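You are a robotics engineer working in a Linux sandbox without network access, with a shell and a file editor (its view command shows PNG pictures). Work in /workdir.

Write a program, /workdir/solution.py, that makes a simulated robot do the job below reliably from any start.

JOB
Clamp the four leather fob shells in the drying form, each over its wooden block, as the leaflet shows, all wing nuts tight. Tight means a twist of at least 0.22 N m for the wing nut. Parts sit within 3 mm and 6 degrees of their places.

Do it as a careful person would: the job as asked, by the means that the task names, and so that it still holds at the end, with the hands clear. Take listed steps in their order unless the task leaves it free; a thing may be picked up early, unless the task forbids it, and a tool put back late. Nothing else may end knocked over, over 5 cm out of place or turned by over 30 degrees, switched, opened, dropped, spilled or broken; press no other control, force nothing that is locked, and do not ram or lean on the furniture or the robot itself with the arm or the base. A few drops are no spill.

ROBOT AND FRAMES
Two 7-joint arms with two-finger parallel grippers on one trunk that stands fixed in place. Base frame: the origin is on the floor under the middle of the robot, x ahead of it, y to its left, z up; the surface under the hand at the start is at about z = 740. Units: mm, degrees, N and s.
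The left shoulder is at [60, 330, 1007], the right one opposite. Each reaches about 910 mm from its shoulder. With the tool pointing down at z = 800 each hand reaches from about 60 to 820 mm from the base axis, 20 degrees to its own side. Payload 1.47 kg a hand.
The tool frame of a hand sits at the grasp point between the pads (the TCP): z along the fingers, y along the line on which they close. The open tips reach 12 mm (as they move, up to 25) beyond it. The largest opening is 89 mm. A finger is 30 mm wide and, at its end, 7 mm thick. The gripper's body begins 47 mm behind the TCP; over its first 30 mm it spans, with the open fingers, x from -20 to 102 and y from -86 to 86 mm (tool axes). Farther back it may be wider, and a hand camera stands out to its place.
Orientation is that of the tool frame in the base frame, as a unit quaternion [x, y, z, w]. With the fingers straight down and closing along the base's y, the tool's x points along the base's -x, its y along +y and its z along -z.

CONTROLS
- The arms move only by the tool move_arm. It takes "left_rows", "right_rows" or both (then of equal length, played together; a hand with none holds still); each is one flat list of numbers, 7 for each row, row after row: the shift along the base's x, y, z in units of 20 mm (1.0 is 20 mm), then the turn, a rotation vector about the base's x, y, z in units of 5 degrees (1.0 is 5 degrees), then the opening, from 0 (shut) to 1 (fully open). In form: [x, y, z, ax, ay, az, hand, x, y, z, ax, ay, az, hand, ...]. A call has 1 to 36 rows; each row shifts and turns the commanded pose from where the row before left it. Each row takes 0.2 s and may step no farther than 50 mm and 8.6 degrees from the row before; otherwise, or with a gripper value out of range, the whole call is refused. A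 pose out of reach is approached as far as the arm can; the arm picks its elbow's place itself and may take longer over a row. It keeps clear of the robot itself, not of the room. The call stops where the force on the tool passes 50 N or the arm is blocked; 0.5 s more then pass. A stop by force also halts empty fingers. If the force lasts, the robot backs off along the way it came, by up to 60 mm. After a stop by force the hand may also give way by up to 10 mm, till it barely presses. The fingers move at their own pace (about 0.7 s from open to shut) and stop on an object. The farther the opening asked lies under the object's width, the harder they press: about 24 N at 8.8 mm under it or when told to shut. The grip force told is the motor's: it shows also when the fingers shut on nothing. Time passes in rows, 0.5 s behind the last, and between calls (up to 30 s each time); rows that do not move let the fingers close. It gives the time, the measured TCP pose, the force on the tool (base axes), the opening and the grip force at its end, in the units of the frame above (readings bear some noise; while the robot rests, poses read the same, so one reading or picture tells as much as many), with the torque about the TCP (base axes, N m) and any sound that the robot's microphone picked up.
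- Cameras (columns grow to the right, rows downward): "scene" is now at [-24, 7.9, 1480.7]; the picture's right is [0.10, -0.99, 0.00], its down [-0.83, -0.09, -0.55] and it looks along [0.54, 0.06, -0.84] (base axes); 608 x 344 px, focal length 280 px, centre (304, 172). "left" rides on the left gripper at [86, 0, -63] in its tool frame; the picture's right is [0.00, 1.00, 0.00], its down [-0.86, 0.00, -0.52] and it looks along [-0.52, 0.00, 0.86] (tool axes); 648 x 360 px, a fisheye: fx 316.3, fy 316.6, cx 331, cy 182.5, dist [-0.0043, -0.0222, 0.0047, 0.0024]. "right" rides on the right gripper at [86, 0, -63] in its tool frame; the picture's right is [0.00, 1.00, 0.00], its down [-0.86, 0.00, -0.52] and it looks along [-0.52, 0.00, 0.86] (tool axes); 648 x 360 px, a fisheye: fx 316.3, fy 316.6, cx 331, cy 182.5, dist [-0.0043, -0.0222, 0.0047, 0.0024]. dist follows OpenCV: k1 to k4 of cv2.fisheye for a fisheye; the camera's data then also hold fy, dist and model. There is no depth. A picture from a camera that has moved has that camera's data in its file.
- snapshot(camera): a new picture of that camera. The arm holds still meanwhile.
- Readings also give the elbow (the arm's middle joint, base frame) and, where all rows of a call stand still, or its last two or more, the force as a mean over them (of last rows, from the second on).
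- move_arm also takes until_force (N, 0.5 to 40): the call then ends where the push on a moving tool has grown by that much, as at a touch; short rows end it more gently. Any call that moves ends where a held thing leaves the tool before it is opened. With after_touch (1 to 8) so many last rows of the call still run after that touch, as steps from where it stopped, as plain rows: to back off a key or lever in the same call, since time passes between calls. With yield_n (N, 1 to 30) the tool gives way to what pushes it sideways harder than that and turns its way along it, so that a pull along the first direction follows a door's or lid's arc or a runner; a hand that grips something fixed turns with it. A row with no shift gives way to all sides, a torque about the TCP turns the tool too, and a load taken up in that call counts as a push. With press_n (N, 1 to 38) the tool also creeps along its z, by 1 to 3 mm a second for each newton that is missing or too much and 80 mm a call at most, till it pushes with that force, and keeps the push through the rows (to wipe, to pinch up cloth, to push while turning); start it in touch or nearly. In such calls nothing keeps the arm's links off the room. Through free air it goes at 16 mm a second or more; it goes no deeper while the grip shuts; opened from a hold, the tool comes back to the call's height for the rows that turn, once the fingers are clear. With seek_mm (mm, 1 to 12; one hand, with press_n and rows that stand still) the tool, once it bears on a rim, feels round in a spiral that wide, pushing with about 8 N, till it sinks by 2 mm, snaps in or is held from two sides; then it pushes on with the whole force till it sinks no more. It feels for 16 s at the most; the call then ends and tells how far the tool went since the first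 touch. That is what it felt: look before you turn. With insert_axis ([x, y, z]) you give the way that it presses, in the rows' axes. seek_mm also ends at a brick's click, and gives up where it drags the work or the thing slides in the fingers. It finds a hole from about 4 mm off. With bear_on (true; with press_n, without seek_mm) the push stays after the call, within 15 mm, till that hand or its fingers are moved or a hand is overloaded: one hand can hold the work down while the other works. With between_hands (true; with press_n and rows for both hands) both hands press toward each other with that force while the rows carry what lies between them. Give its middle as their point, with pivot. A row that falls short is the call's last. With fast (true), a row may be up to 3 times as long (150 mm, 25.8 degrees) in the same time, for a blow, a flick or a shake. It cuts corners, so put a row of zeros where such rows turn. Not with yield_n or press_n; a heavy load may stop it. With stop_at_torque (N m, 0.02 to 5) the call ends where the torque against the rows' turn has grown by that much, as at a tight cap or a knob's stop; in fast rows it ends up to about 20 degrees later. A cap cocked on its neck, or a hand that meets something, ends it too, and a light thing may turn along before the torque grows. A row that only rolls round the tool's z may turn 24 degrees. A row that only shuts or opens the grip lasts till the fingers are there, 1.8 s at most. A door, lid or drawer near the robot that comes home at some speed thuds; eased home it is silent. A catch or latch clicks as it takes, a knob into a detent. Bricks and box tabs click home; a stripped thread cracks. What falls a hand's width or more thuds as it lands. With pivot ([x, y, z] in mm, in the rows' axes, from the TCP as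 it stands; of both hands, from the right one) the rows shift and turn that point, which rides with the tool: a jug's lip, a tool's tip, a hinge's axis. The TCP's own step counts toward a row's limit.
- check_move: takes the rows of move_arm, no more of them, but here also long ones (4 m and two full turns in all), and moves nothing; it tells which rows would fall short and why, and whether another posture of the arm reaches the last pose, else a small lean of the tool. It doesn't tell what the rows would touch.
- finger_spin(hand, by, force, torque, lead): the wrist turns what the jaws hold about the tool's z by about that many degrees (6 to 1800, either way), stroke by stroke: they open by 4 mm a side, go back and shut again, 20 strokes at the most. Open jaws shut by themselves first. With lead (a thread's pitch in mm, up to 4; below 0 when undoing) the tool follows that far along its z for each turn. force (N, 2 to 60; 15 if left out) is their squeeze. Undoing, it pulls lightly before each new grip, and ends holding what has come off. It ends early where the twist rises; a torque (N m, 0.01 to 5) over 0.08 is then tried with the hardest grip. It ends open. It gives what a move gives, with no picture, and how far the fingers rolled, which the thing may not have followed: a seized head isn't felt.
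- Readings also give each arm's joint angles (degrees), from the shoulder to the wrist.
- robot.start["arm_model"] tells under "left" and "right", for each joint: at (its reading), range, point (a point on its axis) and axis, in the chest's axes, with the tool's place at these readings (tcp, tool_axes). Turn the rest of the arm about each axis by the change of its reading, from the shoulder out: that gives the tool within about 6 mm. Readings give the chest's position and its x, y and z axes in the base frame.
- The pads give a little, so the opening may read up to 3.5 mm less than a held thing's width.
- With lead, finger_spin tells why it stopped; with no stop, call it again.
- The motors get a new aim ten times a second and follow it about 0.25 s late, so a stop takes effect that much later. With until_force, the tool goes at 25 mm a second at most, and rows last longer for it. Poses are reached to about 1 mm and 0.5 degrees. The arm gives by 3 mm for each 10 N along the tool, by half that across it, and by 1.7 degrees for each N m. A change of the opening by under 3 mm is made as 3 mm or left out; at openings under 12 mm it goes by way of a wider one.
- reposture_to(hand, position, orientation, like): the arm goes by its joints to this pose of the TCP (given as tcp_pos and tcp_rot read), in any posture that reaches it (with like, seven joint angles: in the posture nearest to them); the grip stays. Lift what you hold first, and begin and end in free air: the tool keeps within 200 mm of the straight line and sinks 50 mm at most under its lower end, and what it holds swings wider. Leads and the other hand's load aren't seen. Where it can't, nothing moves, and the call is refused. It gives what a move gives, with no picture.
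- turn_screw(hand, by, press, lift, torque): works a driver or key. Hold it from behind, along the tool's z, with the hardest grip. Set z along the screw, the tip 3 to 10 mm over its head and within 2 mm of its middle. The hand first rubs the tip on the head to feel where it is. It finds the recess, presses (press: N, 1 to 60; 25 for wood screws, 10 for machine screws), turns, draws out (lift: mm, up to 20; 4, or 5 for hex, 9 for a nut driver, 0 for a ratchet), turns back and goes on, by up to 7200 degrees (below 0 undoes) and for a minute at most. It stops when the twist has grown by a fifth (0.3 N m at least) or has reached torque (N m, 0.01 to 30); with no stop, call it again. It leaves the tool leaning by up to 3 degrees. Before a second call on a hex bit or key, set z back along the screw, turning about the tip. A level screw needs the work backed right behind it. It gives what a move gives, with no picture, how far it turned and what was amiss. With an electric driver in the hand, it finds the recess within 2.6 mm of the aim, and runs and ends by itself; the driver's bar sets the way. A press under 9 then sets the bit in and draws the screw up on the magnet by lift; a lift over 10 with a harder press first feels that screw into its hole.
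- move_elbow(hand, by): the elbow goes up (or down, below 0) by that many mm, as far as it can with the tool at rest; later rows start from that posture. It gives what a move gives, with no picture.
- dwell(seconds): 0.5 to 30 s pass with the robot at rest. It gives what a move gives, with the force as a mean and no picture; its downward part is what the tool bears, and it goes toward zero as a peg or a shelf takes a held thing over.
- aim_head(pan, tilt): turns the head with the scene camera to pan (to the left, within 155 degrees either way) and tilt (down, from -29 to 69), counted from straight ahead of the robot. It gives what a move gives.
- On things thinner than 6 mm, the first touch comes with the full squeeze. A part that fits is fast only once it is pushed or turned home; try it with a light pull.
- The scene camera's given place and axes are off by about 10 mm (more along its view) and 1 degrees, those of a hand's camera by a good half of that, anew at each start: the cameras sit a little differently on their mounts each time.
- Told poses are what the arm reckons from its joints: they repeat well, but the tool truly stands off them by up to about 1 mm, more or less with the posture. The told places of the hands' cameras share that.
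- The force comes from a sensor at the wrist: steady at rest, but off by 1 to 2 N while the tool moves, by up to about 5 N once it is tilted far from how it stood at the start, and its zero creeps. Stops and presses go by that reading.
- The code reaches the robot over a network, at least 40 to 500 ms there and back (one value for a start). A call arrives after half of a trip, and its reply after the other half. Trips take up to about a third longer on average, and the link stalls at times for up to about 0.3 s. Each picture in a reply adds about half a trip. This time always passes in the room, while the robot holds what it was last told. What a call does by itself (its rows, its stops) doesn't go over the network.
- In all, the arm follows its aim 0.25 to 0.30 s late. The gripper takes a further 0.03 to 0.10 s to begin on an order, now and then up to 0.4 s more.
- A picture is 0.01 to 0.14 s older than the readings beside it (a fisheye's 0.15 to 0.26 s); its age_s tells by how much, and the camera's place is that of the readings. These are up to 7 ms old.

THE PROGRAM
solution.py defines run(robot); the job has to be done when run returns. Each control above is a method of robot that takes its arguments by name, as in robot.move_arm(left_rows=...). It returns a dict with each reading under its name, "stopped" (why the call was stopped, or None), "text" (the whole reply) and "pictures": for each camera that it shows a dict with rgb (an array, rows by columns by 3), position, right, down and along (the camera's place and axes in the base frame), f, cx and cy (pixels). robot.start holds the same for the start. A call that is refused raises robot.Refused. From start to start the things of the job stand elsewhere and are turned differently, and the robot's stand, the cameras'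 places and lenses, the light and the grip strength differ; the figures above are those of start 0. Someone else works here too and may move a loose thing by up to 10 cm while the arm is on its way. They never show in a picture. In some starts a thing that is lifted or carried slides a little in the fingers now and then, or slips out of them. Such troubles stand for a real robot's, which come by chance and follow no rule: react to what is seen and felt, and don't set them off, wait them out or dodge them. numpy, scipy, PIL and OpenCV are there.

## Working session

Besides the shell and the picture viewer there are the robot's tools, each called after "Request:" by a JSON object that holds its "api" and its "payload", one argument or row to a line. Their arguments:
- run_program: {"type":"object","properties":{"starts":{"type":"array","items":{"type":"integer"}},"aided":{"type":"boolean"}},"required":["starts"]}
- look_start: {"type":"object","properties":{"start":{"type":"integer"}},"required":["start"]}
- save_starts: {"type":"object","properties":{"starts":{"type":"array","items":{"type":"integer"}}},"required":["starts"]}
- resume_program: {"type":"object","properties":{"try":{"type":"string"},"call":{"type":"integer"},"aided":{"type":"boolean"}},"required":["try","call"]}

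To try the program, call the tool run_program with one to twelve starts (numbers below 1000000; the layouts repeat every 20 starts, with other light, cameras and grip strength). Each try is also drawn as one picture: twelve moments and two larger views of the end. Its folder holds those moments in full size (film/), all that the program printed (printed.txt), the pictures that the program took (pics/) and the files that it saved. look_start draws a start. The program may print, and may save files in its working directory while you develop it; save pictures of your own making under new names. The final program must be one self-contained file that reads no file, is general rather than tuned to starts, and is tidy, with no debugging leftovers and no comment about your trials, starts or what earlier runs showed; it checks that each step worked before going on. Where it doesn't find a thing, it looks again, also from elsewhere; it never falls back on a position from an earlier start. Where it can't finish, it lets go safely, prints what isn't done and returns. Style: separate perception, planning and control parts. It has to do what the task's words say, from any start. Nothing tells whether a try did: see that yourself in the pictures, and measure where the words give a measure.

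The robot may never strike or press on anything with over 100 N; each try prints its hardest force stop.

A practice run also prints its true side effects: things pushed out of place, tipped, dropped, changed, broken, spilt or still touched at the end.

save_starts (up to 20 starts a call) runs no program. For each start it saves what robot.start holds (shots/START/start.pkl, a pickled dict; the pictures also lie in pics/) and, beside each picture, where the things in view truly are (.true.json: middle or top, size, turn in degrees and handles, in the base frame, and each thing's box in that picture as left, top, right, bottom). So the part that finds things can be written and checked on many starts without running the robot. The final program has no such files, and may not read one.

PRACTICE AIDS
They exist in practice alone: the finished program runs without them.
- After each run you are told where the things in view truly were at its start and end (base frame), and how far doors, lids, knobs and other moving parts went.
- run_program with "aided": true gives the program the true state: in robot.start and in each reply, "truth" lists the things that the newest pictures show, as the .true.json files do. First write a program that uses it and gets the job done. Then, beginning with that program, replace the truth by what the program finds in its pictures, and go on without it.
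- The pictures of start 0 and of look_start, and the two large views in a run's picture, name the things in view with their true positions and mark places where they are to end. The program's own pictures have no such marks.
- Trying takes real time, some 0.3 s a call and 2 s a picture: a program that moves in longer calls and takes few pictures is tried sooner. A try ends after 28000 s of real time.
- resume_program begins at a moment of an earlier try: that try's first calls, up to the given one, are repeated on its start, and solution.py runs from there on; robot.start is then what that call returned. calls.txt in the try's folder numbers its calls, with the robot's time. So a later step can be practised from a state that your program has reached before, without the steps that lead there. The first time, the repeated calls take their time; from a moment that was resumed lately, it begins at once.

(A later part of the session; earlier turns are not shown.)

```bash
cd /workdir; grep -v "   \. " runs/023_start1011/log.txt | awk -F'[][ ]' '($2>=455 && $2<=530) || ($2>=770)' | grep -v -E "\] (miss|bias)" | cut -c1-230
```

```text
[457 927] identify washer c[ 412.1 -191.1  753.2] yaw 15.2 tilt 3.0 q0.97 d0.97 v1.00 -> washer c[ 413.2 -190.3  755.4] yaw 22.7 tilt 0.4 q0.86 d0.98 v1.00 
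[457 927] grasp right [ 413.1 -190.4  776.9] tw -89 ln 0 cr 0.0 w 24.1/40 cost 3.9 det 0
[457 927] == take real 1632
[461 935] == insert washer [-108.  -45.] real 1641
[462 936] INJECT drop washer [ 412.8 -190.4  806.7]
[465 941] SETBACK in insert the washer slipped out of the fingers
[465 941] PRINT Trying again, as the washer slipped out of the fingers.
[465 941] == recover washer [-108.  -45.] real 1648
[467 944] == survey [ 412.3 -190.6  894.8]
[469 946] spot washer [ 282. -190.  751.] t5 m0.95; washer [ 394. -201.  749.] t2 m0.95; washer [ 348. -190.  753.] t3 m0.94
[469 946] == examine washer [-108.  -45.] real 1655
[469 946] grasp right [ 394.8 -202.   770.1] tw -76 ln 2 cr 3.3 w 24.2/40 cost 8.4 det 0
[473 952] identify washer c[ 394.3 -201.3  748.6] yaw 4.8 tilt 2.2 q0.96 d0.98 v1.00 -> washer c[ 394.2 -200.9  747.5] yaw 7.7 tilt 1.2 q0.90 d0.97 v1.00 
[473 952] grasp right [ 394.2 -200.4  769.1] tw -104 ln 1 cr 6.5 w 24.1/40 cost 12.1 det 0
[473 952] == take real 1661
[475 957] SETBACK in take something is under the fingers
[475 957] PRINT Trying again, as something is under the fingers.
[475 957] == recover washer [-108.  -45.] real 1670
[477 960] == survey [ 393.8 -200.4  824. ]
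[479 962] spot washer [ 283. -190.  752.] t4 m0.96; washer [ 394. -202.  749.] t2 m0.94; washer [ 346. -188.  747.] t6 m0.88
[479 962] == examine washer [-108.  -45.] real 1681
[479 962] grasp right [ 395.  -201.4  770.4] tw -91 ln 2 cr 3.0 w 24.2/40 cost 6.7 det 0
[483 967] identify washer c[ 394.4 -201.5  748.8] yaw -9.5 tilt 1.5 q0.95 d0.98 v1.00 -> washer c[ 394.3 -201.1  748.1] yaw -3.7 tilt 1.3 q0.85 d0.97 v1.00 
[483 967] grasp right [ 394.3 -200.6  769.6] tw -85 ln 1 cr 4.6 w 24.2/40 cost 10.2 det 0
[483 967] == take real 1688
[485 972] SETBACK in take something is under the fingers
[485 972] PRINT Trying again, as something is under the fingers.
[485 972] == recover washer [-108.  -45.] real 1697
[487 975] == survey [ 393.6 -200.2  825.2]
[489 977] spot washer [ 283. -189.  751.] t4 m0.95; washer [ 395. -201.  748.] t0 m0.95; washer [ 346. -188.  748.] t5 m0.85
[489 977] == examine washer [-108.  -45.] real 1705
[489 977] grasp right [ 394.6 -201.4  770. ] tw -59 ln 0 cr 2.4 w 24.2/40 cost 8.6 det 0
[493 984] identify washer c[ 394.5 -201.3  748.5] yaw 22.2 tilt 0.4 q0.96 d0.98 v1.00 -> washer c[ 394.4 -200.7  747.2] yaw 26.4 tilt 0.1 q0.93 d0.97 v1.00 
[493 984] grasp right [ 394.4 -200.7  773.6] tw -66 ln 0 cr 6.1 DRAG [19.3  5.2  0. ]
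[493 984] == drag real 1716
[497 995] == examine washer [-108.  -45.] real 1740
[497 995] grasp right [ 413.7 -195.5  768.8] tw -54 ln 0 cr 6.1 w 24.2/40 cost 11.1 det 0
[501 999] identify washer c[ 413.7 -195.5  747.2] yaw 26.4 tilt 0.1 q0.93 d0.97 v1.00 -> washer c[ 411.4 -196.9  747.8] yaw 27.3 tilt 1.0 q0.84 d0.96 v1.00 
[501 999] grasp right [ 411.7 -196.6  769.3] tw -53 ln 1 cr 5.7 w 24.2/40 cost 9.4 det 0
[501 999] == take real 1747
[503 1004] SETBACK in take something is under the fingers
[503 1004] PRINT Trying again, as something is under the fingers.
[503 1004] == recover washer [-108.  -45.] real 1754
[505 1007] == survey [ 410.8 -196.9  823.6]
[507 1010] spot washer [ 298. -186.  752.] t4 m0.97; washer [ 412. -197.  749.] t2 m0.92; washer [ 361. -185.  749.] t5 m0.88
[507 1010] == examine washer [-108.  -45.] real 1765
[507 1010] grasp right [ 411.7 -198.   770.7] tw -110 ln 2 cr 1.9 w 24.1/40 cost 8.1 det 0
[511 1015] identify washer c[ 411.8 -197.4  749.1] yaw 1.0 tilt 1.7 q0.93 d0.99 v1.00 -> washer c[ 411.4 -196.8  747.8] yaw 11.0 tilt 0.9 q0.89 d0.96 v1.00 
[511 1015] grasp right [ 411.2 -196.5  769.4] tw -70 ln 1 cr 4.8 w 24.2/40 cost 10.5 det 0
[511 1015] == take real 1772
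[513 1020] SETBACK in take something is under the fingers
[513 1020] PRINT Trying again, as something is under the fingers.
[513 1020] == recover washer [-108.  -45.] real 1780
[515 1023] == survey [ 411.7 -196.3  823.1]
[517 1026] spot washer [ 297. -186.  752.] t3 m0.95; washer [ 411. -198.  749.] t2 m0.93; washer [ 361. -185.  750.] t4 m0.88
[517 1026] == examine washer [-108.  -45.] real 1789
[517 1026] grasp right [ 411.6 -197.7  770.3] tw -26 ln 2 cr 2.5 w 24.2/40 cost 6.0 det 0
[521 1033] identify washer c[ 410.9 -197.6  748.8] yaw 25.1 tilt 1.9 q0.94 d0.98 v1.00 -> washer c[ 410.9 -197.3  747.6] yaw 20.1 tilt 1.0 q0.88 d0.83 v1.00 
[521 1033] grasp right [ 410.9 -197.3  774.2] tw -21 ln 0 cr 5.8 DRAG [17.3 10.   0. ]
[521 1033] == drag real 1799
[525 1044] == examine washer [-108.  -45.] real 1831
[525 1044] grasp right [ 428.3 -187.   769.2] tw -31 ln 1 cr 6.5 w 24.2/40 cost 9.9 det 0
[529 1049] identify washer c[ 428.2 -187.3  747.6] yaw 20.1 tilt 1.0 q0.88 d0.83 v1.00 -> washer c[ 429.  -186.3  747.1] yaw 17.2 tilt 0.9 q0.87 d0.89 v1.00 
[529 1049] grasp right [ 429.2 -186.   768.7] tw 26 ln 1 cr 7.8 w 24.2/40 cost 11.3 det 0
[529 1049] == take real 1839
[773 1554] == insert wing nut [-108.   45.] real 2971
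[774 1556] INJECT drop wing nut [553.2 254.9 799.8]
[777 1561] SETBACK in insert the wing nut slipped out of the fingers
[777 1561] PRINT Trying again, as the wing nut slipped out of the fingers.
[777 1561] == recover wing nut [-108.   45.] real 2977
[779 1564] == survey [552.9 255.4 896.1]
[781 1567] spot wing nut [596. 219. 749.] t89 m0.72
[781 1567] == examine wing nut [-108.   45.] real 2983
[781 1567] grasp left [596.  219.3 781.2] tw -138 ln 0 cr 0.0 DRAG [-45.   0.   0.]
[789 1585] identify wing nut c[596.  219.3 748.7] yaw -176.9 tilt 88.7 q0.81 d0.80 v0.57 -> wing nut c[597.5 216.3 748.8] yaw -179.0 tilt 89.2 q0.71 d0.80 v1.00 
[789 1585] SETBACK in choose_way the wing nut is out of reach
[789 1585] PRINT Trying again, as the wing nut is out of reach.
[789 1585] == recover wing nut [-108.   45.] real 3003
[791 1594] == survey [584.6 213.2 863. ]
[795 1603] spot wing nut [598. 216. 749.] t89 m0.79; wing nut [389. 144. 753.] t4 m0.49
[795 1603] == examine wing nut [-108.   45.] real 3017
[795 1603] SETBACK in choose_way the wing nut is out of reach
[795 1603] PRINT Trying again, as the wing nut is out of reach.
[795 1603] == recover wing nut [-108.   45.] real 3018
[797 1609] == survey [585.4 210.5 950.9]
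[799 1610] spot wing nut [598. 217. 750.] t91 m0.77; wing nut [401. 149. 754.] t174 m0.57
[799 1610] == examine wing nut [-108.   45.] real 3024
[799 1610] SETBACK in choose_way the wing nut is out of reach
[799 1610] PRINT Trying again, as the wing nut is out of reach.
[799 1610] == recover wing nut [-108.   45.] real 3025
[803 1618] form True [-1.   0.7  1.3  0. ] [471.   44.8 756.6] yaw -94.2 tilt 0.0 q0.92 v0.82
[803 1618] == survey [585.6 207.  952. ]
[805 1621] spot wing nut [598. 216. 745.] t91 m0.83; wing nut [618. 226. 752.] t87 m0.63; wing nut [391. 142. 753.] t10 m0.57
[805 1621] spot wing nut [435. 167. 776.] t87 m0.65; wing nut [529. 158. 774.] t85 m0.52
[805 1621] == examine wing nut [-108.   45.] real 3037
[805 1621] grasp left [599.  217.  780.8] tw 57 ln 25 cr 0.8 DRAG [-45.   0.   0.]
[809 1631] identify wing nut c[597.9 216.  744.8] yaw -179.6 tilt 91.0 q0.90 d0.80 v0.87 -> wing nut c[597.3 216.4 748.3] yaw -177.6 tilt 89.6 q0.80 d0.80 v1.00 
[809 1631] grasp left [598.3 217.5 784.1] tw 57 ln 25 cr 0.0 DRAG [-43.5 -11.6   0. ]
[809 1631] == drag real 3048
[813 1645] == examine wing nut [-108.   45.] real 3062
[813 1645] grasp left [554.2 196.  764.7] tw -72 ln 0 cr 0.0 w 37.5/54 cost 62.0 det 1
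[818 1654] identify wing nut c[553.8 204.8 748.3] yaw -177.6 tilt 89.6 q0.80 d0.80 v1.00 -> None 
[818 1654] == survey [553.8 204.8 748.3]
[821 1665] spot wing nut [598. 216. 746.] t90 m0.85
[821 1665] spot wing nut [440. 173. 779.] t92 m0.59; wing nut [527. 154. 768.] t96 m0.58
[821 1665] == examine wing nut [-108.   45.] real 3087
[821 1665] grasp left [599.  217.4 781.9] tw 57 ln 25 cr 0.0 DRAG [-45.   0.   0.]
[825 1675] identify wing nut c[598.  216.4 746. ] yaw -179.1 tilt 90.1 q0.93 d0.80 v0.76 -> wing nut c[597.4 216.8 748.5] yaw -177.2 tilt 89.8 q0.81 d0.80 v1.00 
[825 1675] grasp left [598.4 217.8 784.3] tw 57 ln 25 cr 0.0 DRAG [-43.5 -11.6   0. ]
[825 1675] == drag real 3100
[829 1689] == examine wing nut [-108.   45.] real 3115
[829 1689] grasp left [431.9 159.1 792.2] tw -88 ln 0 cr 0.0 w 37.7/54 cost 62.8 det 1
[835 1700] form True [-0.1 -0.3 -0.6 -0.1] [470.8  44.4 756. ] yaw -94.3 tilt 0.0 q0.91 v0.41
[835 1700] identify wing nut c[435.4 167.4 776.2] yaw 157.6 tilt 87.3 q0.70 d0.80 v0.78 -> wing nut c[432.9 155.3 780.8] yaw 148.9 tilt 178.6 q0.60 d0.80 v1.00 
[835 1700] == examine wing nut [-108.   45.] real 3132
[835 1700] grasp left [554.3 196.3 765. ] tw -72 ln 0 cr 0.0 w 37.5/54 cost 60.7 det 1
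[840 1712] identify wing nut c[553.9 205.1 748.5] yaw -177.2 tilt 89.8 q0.81 d0.80 v1.00 -> None 
[840 1712] == survey [553.9 205.1 748.5]
[843 1721] spot wing nut [598. 217. 746.] t91 m0.86; wing nut [580. 229. 754.] t85 m0.48
[843 1721] spot wing nut [526. 154. 767.] t94 m0.59; wing nut [439. 173. 776.] t92 m0.59
[843 1721] == examine wing nut [-108.   45.] real 3155
[843 1721] grasp left [599.1 217.9 782.1] tw 57 ln 25 cr 0.0 DRAG [-31.8 -31.8   0. ]
[847 1730] identify wing nut c[598.1 216.8 746. ] yaw 179.8 tilt 90.9 q0.93 d0.80 v0.76 -> wing nut c[597.5 217.3 748. ] yaw -177.5 tilt 89.8 q0.79 d0.80 v1.00 
[847 1730] grasp left [598.5 218.4 783.8] tw 57 ln 25 cr 0.0 DRAG [-43.5 -11.6   0. ]
[847 1730] == drag real 3167
[851 1744] == examine wing nut [-108.   45.] real 3179
[851 1744] grasp left [409.3 -91.6 781.2] tw 48 ln 23 cr 206.6 w 38.0/54 cost 225.7 det 0
[855 1752] identify wing nut c[409.8 -91.6 755.9] yaw 87.5 tilt 1.6 q0.81 d0.80 v0.42 -> None 
[855 1752] == survey [409.8 -91.6 755.9]
[858 1761] spot 
[858 1761] spot wing nut [511. -63. 784.] t1 m0.63; wing nut [511. -94. 775.] t97 m0.57; wing nut [472.  57. 776.] t126 m0.53; wing nut [404. -70. 778.] t95 m0.48; wing nut [450. -88. 780.] t2 m0.48
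[858 1761] == examine wing nut [-108.   45.] real 3202
[858 1761] SETBACK in choose_way the wing nut is out of reach
[858 1761] PRINT Trying again, as the wing nut is out of reach.
[858 1761] == recover wing nut [-108.   45.] real 3202
[862 1769] form True [-0.  -0.3  0.  -0. ] [470.8  44.2 756. ] yaw -94.3 tilt 0.0 q0.94 v0.83
[862 1769] == survey [408.9 -87.6 952.1]
[864 1772] spot 
[864 1772] spot wing nut [513. -68. 777.] t111 m0.57; wing nut [455. -91. 782.] t11 m0.50; wing nut [473.  46. 781.] t5 m0.50; wing nut [404. -85. 775.] t120 m0.46
[864 1772] == examine wing nut [-108.   45.] real 3215
[864 1772] grasp left [437.  163.9 792.9] tw -76 ln 0 cr 0.0 w 38.2/54 cost 61.5 det 1
[868 1779] form True [0.  0.3 0.2 0. ] [470.8  44.4 756.1] yaw -94.3 tilt 0.0 q0.87 v0.33
[868 1779] identify wing nut c[438.5 172.7 776.3] yaw 170.4 tilt 92.2 q0.64 d0.80 v0.90 -> wing nut c[433.5 155.6 780.2] yaw 100.3 tilt 177.8 q0.63 d0.80 v1.00 
[868 1779] == examine wing nut [-108.   45.] real 3227
[868 1779] grasp left [397.7 150.8 793.2] tw -2 ln 20 cr 0.0 DRAG [-39.  -22.5   0. ]
[873 1792] identify wing nut c[401.1 148.9 754. ] yaw 72.6 tilt 174.4 q0.69 d0.80 v0.51 -> washer c[429.6 155.6 762. ] yaw 104.2 tilt 60.8 q0.57 d0.80 v1.00 
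[873 1792] PRINT Stopping, as one wing nut could not be fitted.
[873 1792] == withdraw real 3241
[875 1800] PRINT Not done: 1 of 4 wing nuts not fitted.
[875 1800] PRINT Not done: 4 of 4 wing nuts not tightened.
[875 1800] END real 3245.7377033233643
```

```bash
cd /workdir && ls && wc -l src/*.py && cat mk.sh && ls runs | tail -15
```

```text
__pycache__
build.py
core_dev.py
dev.py
e1.py
e2.py
e3.py
explore_lib.py
kin_test.py
lib.py
mk.sh
mont.py
par0.pkl
pics
runs
shots
solution.py
src
src_old
src_v1
src_v2
src_v3
src_v4
src_v5
src_v6
src_v7
start0
t1.py
t10.py
t11.py
t12.py
t13.py
t14.py
t15.py
t16.py
t17.py
t18.py
t19.py
t2.py
t20.py
t21.py
t22.py
t23.py
t24.py
t25.py
t3.py
t30.py
t31.py
t32.py
t33.py
t34.py
t35.py
t4.py
t40.py
t5.py
t50.py
t51.py
t52.py
t53.py
t54.py
t55.py
t56.py
t57.py
t58.py
t59.py
t6.py
t60.py
t61.py
t62.pk
t62.py
t63.py
t64.py
t65.py
t66.py
t67.py
t68.py
t7.py
t8.py
t9.py
v
x
   106 src/a_geometry.py
   269 src/b_shapes.py
   542 src/c_perception.py
   519 src/d_planning.py
   143 src/e_control.py
   683 src/f_job.py
  2262 total
#!/bin/bash
# ./mk.sh            -> final program;  ./mk.sh x/hook.py ... -> with development parts
cd /workdir; cat src/[a-f]_*.py "$@" > solution.py; python3 -m py_compile solution.py && wc -l solution.py
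022_start138
022_start142
022_start149
023_start1001
023_start1002
023_start1008
023_start1011
023_start1014
023_start1023
023_start1036
023_start1047
023_start126
023_start127
023_start128
023_start140
```

```bash
cd /workdir && cat src/a_geometry.py src/b_shapes.py
```

```text
"""Clamp four leather fob shells in the drying form.

The leaflet's order: blocks on their pins, shells over the blocks, clamp frame, washers, wing nuts.
Parts of this file: geometry, shapes, perception, planning, control, the job.
Units are mm, degrees and N. A pose is a 4 x 4 matrix in the base frame unless said otherwise.
"""
import contextlib
import copy
import functools
import itertools
from dataclasses import dataclass

import cv2
import numpy as np
from scipy.spatial.transform import Rotation

# ======================================================================================
# Geometry
# ======================================================================================

X, Y, Z = np.eye(3)


def turn(axis, degrees):
    return Rotation.from_rotvec(np.radians(degrees) * np.asarray(axis, float)).as_matrix()


def from_rotvec(degrees):
    return cv2.Rodrigues(np.radians(np.asarray(degrees, float)))[0]


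def to_rotvec(rotation):
    return np.degrees(Rotation.from_matrix(rotation).as_rotvec())


def pose(place=(0, 0, 0), rotation=None):
    result = np.eye(4)
    result[:3, 3] = place
    if rotation is not None:
        result[:3, :3] = rotation
    return result


def level_pose(x, y, z, yaw=0.0):
    return pose((x, y, z), turn(Z, yaw))


def inverse(T):
    return pose(-T[:3, :3].T @ T[:3, 3], T[:3, :3].T)


def carry(T, points):
    return np.asarray(points, float) @ T[:3, :3].T + T[:3, 3]


def shifted(T, shift):
    return pose(T[:3, 3] + shift, T[:3, :3])


def nudged(T, step):
    """T shifted by step[:3] and turned about its origin by step[3:], both along the outer axes."""
    return pose(T[:3, 3] + step[:3], from_rotvec(step[3:6]) @ T[:3, :3])


def difference(to, start):
    """The step that takes start to `to`, as nudged() reads it."""
    return np.r_[to[:3, 3] - start[:3, 3], to_rotvec(to[:3, :3] @ start[:3, :3].T)]


def norm(vector):
    return float(np.linalg.norm(vector))


def unit(vectors):
    return np.divide(vectors, np.linalg.norm(vectors, axis=-1, keepdims=True) + 1e-12)


def wrap(degrees):
    return (degrees + 180.0) % 360.0 - 180.0


def azimuth(vector):
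    return float(np.degrees(np.arctan2(vector[1], vector[0])))


def heading_vector(degrees):
    return turn(Z, degrees)[:, 0]


def angle_between(a, b):
    return float(np.degrees(np.arccos(np.clip(unit(a) @ unit(b), -1, 1))))


def tilt(T):
    return angle_between(T[:3, 2], Z)


def swing(a, b):
    """The smallest rotation that takes direction a to direction b."""
    return turn(unit(np.cross(a, b) + 1e-6 * X), angle_between(a, b))


def apart(A, B):
    """Level distance between two poses."""
    return norm(A[:2, 3] - B[:2, 3])



# ======================================================================================
# Shapes: what the parts look like and where they belong
# ======================================================================================

# Kinds of edge: a body's outline, the rim of a bright face, an engraved line, a corner of polished metal,
# a dark hole, a shaded wall.
OUTLINE, RIM, LINE, GLINT, HOLE, SHADE = range(6)


def outline(circles, grow=0.0, step=2.5):
    """Points and outward normals round the convex hull of circles (x, y, r), given anticlockwise."""
    circles = np.array(circles, float)
    sides = [0.0]
    if len(circles) > 1:
        runs = np.roll(circles, -1, 0) - circles
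        sides = np.arctan2(runs[:, 1], runs[:, 0]) - np.arccos(-runs[:, 2] / np.hypot(runs[:, 0], runs[:, 1]))
    points, normals = [], []
    for i, (x, y, r) in enumerate(circles):
        sweep = (sides[i] - sides[i - 1]) % (2 * np.pi) or 2 * np.pi
        count = int(max(sweep * r / step, sweep * 3) + 1)
        angles = sides[i - 1] + sweep * (np.arange(count) + 0.5) / count
        normals.append(np.c_[np.cos(angles), np.sin(angles)])
        points.append((x, y) + (r + grow) * normals[-1])
        if len(circles) > 1:
            side = np.array([np.cos(sides[i]), np.sin(sides[i])])
            ends = [c[:2] + (c[2] + grow) * side for c in (circles[i], circles[(i + 1) % len(circles)])]
            count = int(norm(ends[1] - ends[0]) / step + 1)
            points.append(np.linspace(*ends, 2 * count + 1)[1::2])
            normals.append(np.tile(side, (count, 1)))
    return np.vstack(points), np.vstack(normals)


def oblong(length, width, radius):
    corners = ((1, 1), (-1, 1), (-1, -1), (1, -1))
    return [(i * (length / 2 - radius), j * (width / 2 - radius), radius) for i, j in corners]


def disc(radius, x=0.0, y=0.0):
    return [(x, y, radius)]


def placed(circles, T):
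    return [(*carry(T, (x, y, 0))[:2], r) for x, y, r in circles]


def at_height(points, z):
    return np.c_[points, np.full(len(points), z)]


def solid(circles, profile):
    """A convex body as a stack of outlines; the profile lists (height, growth)."""
    return np.vstack([at_height(outline(circles, grow)[0], z) for z, grow in profile])


def box(xs, ys, zs, step=1000.0):
    """The corners of a box, or points all through it at about the given step."""
    runs = [np.linspace(low, high, int(np.ceil((high - low) / step)) + 1) for low, high in (xs, ys, zs)]
    return np.array(list(itertools.product(*runs)))


def domed(bottom, top, fillet, grow=0.0):
    angles = np.radians([0, 20, 40, 60, 75, 90])
    return [(bottom, grow)] + [(top - fillet * (1 - np.sin(a)), grow - fillet * (1 - np.cos(a))) for a in angles]


def mark(circles, z, style, grow=0.0, face=1, cut_out=False, step=2.5, axes=np.eye(3)):
    """An edge round a flat face, as rows of point, outward direction, the face's normal, and style."""
    points, normals = outline(circles, grow, step)
    vectors = at_height(points, z), at_height(-normals if cut_out else normals, 0), at_height(0 * points, face)
    return np.column_stack([rows @ axes.T for rows in vectors] + [np.full(len(points), style)])


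@dataclass(eq=False)
class Shape:
    """Convex bodies, the edges that show on them, and how the thing lies and is held."""

    name: str
    colour: np.ndarray
    bodies: list
    marks: list = ()
    drawn: list = None  # The bodies whose outlines show; all, if left out.
    dome: np.ndarray = None  # A body that shows dark against the others too.
    sunk_to: float = -np.inf  # No outline shows below this height.
    period: float = 360  # It looks the same after this turn about its z.
    usual_sides: tuple = ((0, 0, -1),)  # The sides on which it is laid out,
    other_sides: tuple = ()  # and those on which it may land.
    topple: float = 70  # Let go at this tilt or less, it falls upright.
    on_side: tuple = ()  # The best tilt at which to let it go so that it stays on its side, and the slack in that.
    waist: tuple = (0, 0, 0)  # The point between the pads,
    grip_height: float = 0  # the height of the fingertips over its foot,
    closings: tuple = ((90, 0),)  # and the headings along which the fingers may close, with their costs.

    def __post_init__(self):
        self.drawn = self.bodies if self.drawn is None else self.drawn
        self.marks = np.vstack([np.zeros((0, 10)), *self.marks])
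        self.points = np.vstack(self.bodies)
        self.middle = (self.points.min(0) + self.points.max(0)) / 2
        self.radius = np.linalg.norm(self.points[:, :2], axis=1).max()

    def bottom(self, T):
        return carry(T, self.points)[:, 2].min()

    def centre(self, T):
        return carry(T, self.middle)

    def resting(self, rotation, level, place=(0, 0)):
        """The pose in which the shape, so turned, rests on that level with its middle over the place."""
        T = pose(-rotation @ self.middle, rotation)
        return shifted(T, (place[0], place[1], level - self.bottom(T)))

    def twins(self, T):
        """The poses in which the shape looks just as it does at T."""
        return [T @ level_pose(0, 0, 0, yaw) for yaw in np.arange(0, 360, self.period)]

    def twin_nearest(self, T, other):
        return max(self.twins(T), key=lambda twin: twin[:3, 0] @ other[:3, 0])


# Colours are (log red / green, log green / blue), counted from the colour of the mat.
MAT, GREY, WOOD, TAN, BROWN, BRASS = np.array(
    [(0, 0), (0.19, -0.14), (0.37, 0.21), (0.38, 0.14), (0.54, 0.10), (0.43, 0.62)])

FOOTPRINT = {"square": oblong(52, 33, 7), "oval": [(-10.0, 0, 17.4), (16.6, 0, 13.0)]}
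PIN_OFFSET = {"square": 10.0, "oval": 15.0}
PERIOD = {"square": 180, "oval": 360}
WAIST = {"square": (0, 0, 7), "oval": (-8, 0, 7)}
LONG_SIDES = {"square": ((0, 1, 0),), "oval": ((0.17, 1, 0), (0.17, -1, 0))}

# The origin of the base is in the middle of its top face, that of every other shape in its underside.
BASE_THICKNESS, FLANGE, FRAME_THICKNESS, WASHER_THICKNESS = 16.0, 3.0, 10.0, 4.0
PIN_RADIUS, PIN_HEIGHT, STUD_HEIGHT, BLOCK_HEIGHT, SHELL_HEIGHT = 2.6, 10.0, 29.2, 14.0, 17.0
HUB_RADIUS, HUB_HEIGHT, WING_SPAN, WING_THICKNESS, LEAD_IN, THREAD_PITCH = 8.3, 11.0, 38.0, 3.4, 5.0, 1.25
FRAME_TOP = FLANGE + FRAME_THICKNESS
WASHER_TOP = FRAME_TOP + WASHER_THICKNESS
SEATS = [("oval", level_pose(44, -34, 0)), ("square", level_pose(45, 34, 0)),
         ("oval", level_pose(-44, 34, 0, 180)), ("square", level_pose(-45, -34, 0))]
STUDS = [(108, 45), (-108, -45), (108, -45), (-108, 45)]


def block_shape(form):
    marks = [mark(disc(3.1, x), z, HOLE, face=face, step=1.0)
             for x in (-PIN_OFFSET[form], PIN_OFFSET[form]) for z, face in ((BLOCK_HEIGHT, 1), (0, -1))]
    return Shape(form + " block", WOOD, [solid(FOOTPRINT[form], domed(0, BLOCK_HEIGHT, 5.3))], marks,
                 period=PERIOD[form], other_sides=((0, 0, 1), *LONG_SIDES[form]), topple=60, on_side=(92, 2),
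                 waist=WAIST[form], grip_height=3.5, closings=((90, 0), (0, 3)))


def shell_shape(form):
    flange = solid(FOOTPRINT[form], [(0, 13.1), (FLANGE, 13.1)])
    dome = solid(FOOTPRINT[form], [(FLANGE, 4.3)] + domed(FLANGE, SHELL_HEIGHT, 8.0, 3.0))
    hollow = mark(FOOTPRINT[form], 0, HOLE, grow=0.5, face=-1)
    return Shape(form + " shell", BROWN if form == "square" else TAN, [flange, dome], [hollow], dome=dome,
                 period=PERIOD[form], other_sides=((0, 0, 1),), topple=73,
                 waist=WAIST[form], grip_height=1.0, closings=((90, 0), (0, 3)))


def stud_body(x, y):
    return solid(disc(3.9, x, y), [(0, 0), (STUD_HEIGHT - 0.8, 0), (STUD_HEIGHT, -0.7)])


def base_shape():
    plate = oblong(260, 150, 0.3)
    pins = [solid(placed(disc(PIN_RADIUS, x), seat), domed(0, PIN_HEIGHT, 1.5))
            for form, seat in SEATS for x in (-PIN_OFFSET[form], PIN_OFFSET[form])]
    marks = [mark(plate, 0, RIM, step=3.0)] + [mark(placed(FOOTPRINT[form], seat), 0, LINE) for form, seat in SEATS]
    bodies = [solid(plate, [(-BASE_THICKNESS, 0), (0, 0)])] + pins + [stud_body(x, y) for x, y in STUDS]
    return Shape("base", GREY, bodies, marks, drawn=pins, period=180)


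def frame_shape():
    plate, top = oblong(250, 135, 7.7), FRAME_THICKNESS
    knob = solid(disc(10.5), [(top, -2), (top + 13, 0), (top + 28, 0)])
    marks = [mark(plate, top, RIM, step=3.0)]
    marks += [mark(placed(FOOTPRINT[form], seat), top, RIM, grow=4.6, cut_out=True) for form, seat in SEATS]
    marks += [mark(disc(4.6, x, y), top, RIM, cut_out=True) for x, y in STUDS]
    return Shape("frame", GREY, [solid(plate, [(0, 0), (top, 0)]), knob], marks, drawn=[], period=180,
                 grip_height=top + 5, closings=((90, 0), (60, 2), (120, 2), (0, 4)))


def washer_shape():
    body = solid(disc(12.1), [(0, -0.4), (0.5, 0), (WASHER_THICKNESS - 0.5, 0), (WASHER_THICKNESS, -0.4)])
    holes = [mark(disc(4.5), z, HOLE, face=face, step=1.0) for z, face in ((WASHER_THICKNESS, 1), (0, -1))]
    return Shape("washer", BRASS, [body], holes, period=30, other_sides=((0, 1, -1.2), (0, 1, -0.45)),
                 grip_height=-1.5, closings=tuple((heading, 0) for heading in range(0, 180, 30)))


def nut_shape():
    wing = np.array([(7, 3.2), (10.6, 3.2), (17.3, 9.8), (19, 13), (19, 19.4), (16.6, 22), (12.4, 22),
                     (10.4, 20.5), (6.4, 11.5)])
    half = WING_THICKNESS / 2
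    wings = [np.vstack([np.c_[side * wing[:, 0], np.full(len(wing), y), wing[:, 1]] for y in (-half, half)])
             for side in (-1, 1)]
    hub = solid(disc(HUB_RADIUS), [(0, 0), (HUB_HEIGHT, -0.2)])
    ends = [mark(disc(radius), z, GLINT, face=face, cut_out=radius < 5, step=1.2)
            for radius in (4.3, HUB_RADIUS - 0.3) for z, face in ((HUB_HEIGHT - 0.3, 1), (0, -1))]
    flanks = np.vstack([mark(at_height(wing, 0), half * face, GLINT, face=face, axes=turn(Z, yaw) @ turn(X, 90))
                        for face in (1, -1) for yaw in (0, 180)])
    marks = ends + [flanks[np.abs(flanks[:, 0]) > HUB_RADIUS]]
    return Shape("wing nut", GREY, [hub] + wings, marks, period=180,
                 usual_sides=((0, 0, -1), (0, 1, 0), (0, 1, 0.6)), other_sides=((0, 0, 1),), topple=28,
                 on_side=(90, 20), waist=(0, 0, 16), grip_height=8.0, closings=((0, 0),))


def leaflet_shape():
    """A sheet that leans back on a prop; the origin is in the middle of its foot, and x points behind it."""
    half, run, height, depth = 212, 153, 265, 205
    sheet = np.array([(x, y, z) for y in (-half, half) for x, z in ((0, 0), (run, height))], float)
    slices = [box((run * low, depth), (-half, half), (height * low, height * (low + 0.025)))
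              for low in np.arange(0, 1, 0.025)]
    return Shape("leaflet", GREY, slices, drawn=[sheet])


BLOCK = {form: block_shape(form) for form in FOOTPRINT}
SHELL = {form: shell_shape(form) for form in FOOTPRINT}
BASE, FRAME, WASHER, NUT, LEAFLET = base_shape(), frame_shape(), washer_shape(), nut_shape(), leaflet_shape()
STUD = Shape("stud", GREY, [stud_body(0, 0)], [mark(disc(3.2), STUD_HEIGHT, OUTLINE, step=1.0)], sunk_to=WASHER_TOP + 2)
FITTINGS = Shape("pins and studs", GREY, BASE.bodies[1:])
SMALL_PARTS = [*BLOCK.values(), *SHELL.values(), WASHER, NUT]


@dataclass(eq=False)
class Place:
    """Where a part belongs in the base's frame, and how far over that it meets what guides it."""

    shape: Shape
    pose: np.ndarray
    entry: float
    on_stud: bool = False

    def poses(self):
        return (WASHER if self.on_stud else self.shape).twins(self.pose)


STEPS = {
    "blocks": [Place(BLOCK[form], seat, PIN_HEIGHT) for form, seat in SEATS],
    "shells": [Place(SHELL[form], seat, BLOCK_HEIGHT) for form, seat in SEATS],
    "frame": [Place(FRAME, level_pose(0, 0, FLANGE), STUD_HEIGHT - FLANGE)],
    "washers": [Place(WASHER, level_pose(x, y, FRAME_TOP), STUD_HEIGHT - FRAME_TOP, True) for x, y in STUDS],
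    "wing nuts": [Place(NUT, level_pose(x, y, STUD_HEIGHT - LEAD_IN), LEAD_IN, True) for x, y in STUDS],
}
PLACES = [place for step in STEPS.values() for place in step]

FULL_GAP = 88.8


def fingertip(gap):
    """How far the tips reach beyond the TCP: the fingers swing on arms."""
    return float(np.interp(gap, (0, 18, 27, 40, 53, 71, 89), (24.4, 25.2, 25.0, 24.1, 22.5, 18.3, 12.3)))


@functools.lru_cache(None)
def finger_bodies(gap, step=1000.0):
    """The two fingers in the tool frame."""
    tip, half = fingertip(gap), gap / 2
    finger = [box((-15, 15), (half, half + 7), (tip - 24, tip), step),
              box((-15, 15), (half, half + 13), (tip - 52, tip - 22), 2 * step),
              box((-18, 18), (max(half - 12, 0), half + 24), (-50, tip - 50), 3 * step)]
    return finger + [body * (1, -1, 1) for body in finger]


def finger_points(gap):
    return np.vstack(finger_bodies(round(gap), 5.0))


# The hand behind its fingers, in the tool frame: linkage, camera, palm and wrist.
HAND_POINTS = np.vstack([box((-20, 20), (-78, 78), (-85, -47), 16), box((62, 102), (-24, 24), (-90, -47), 12),
                         box((-42, 42), (-68, 68), (-150, -85), 22), box((-50, 50), (-50, 50), (-300, -150), 25)])
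```

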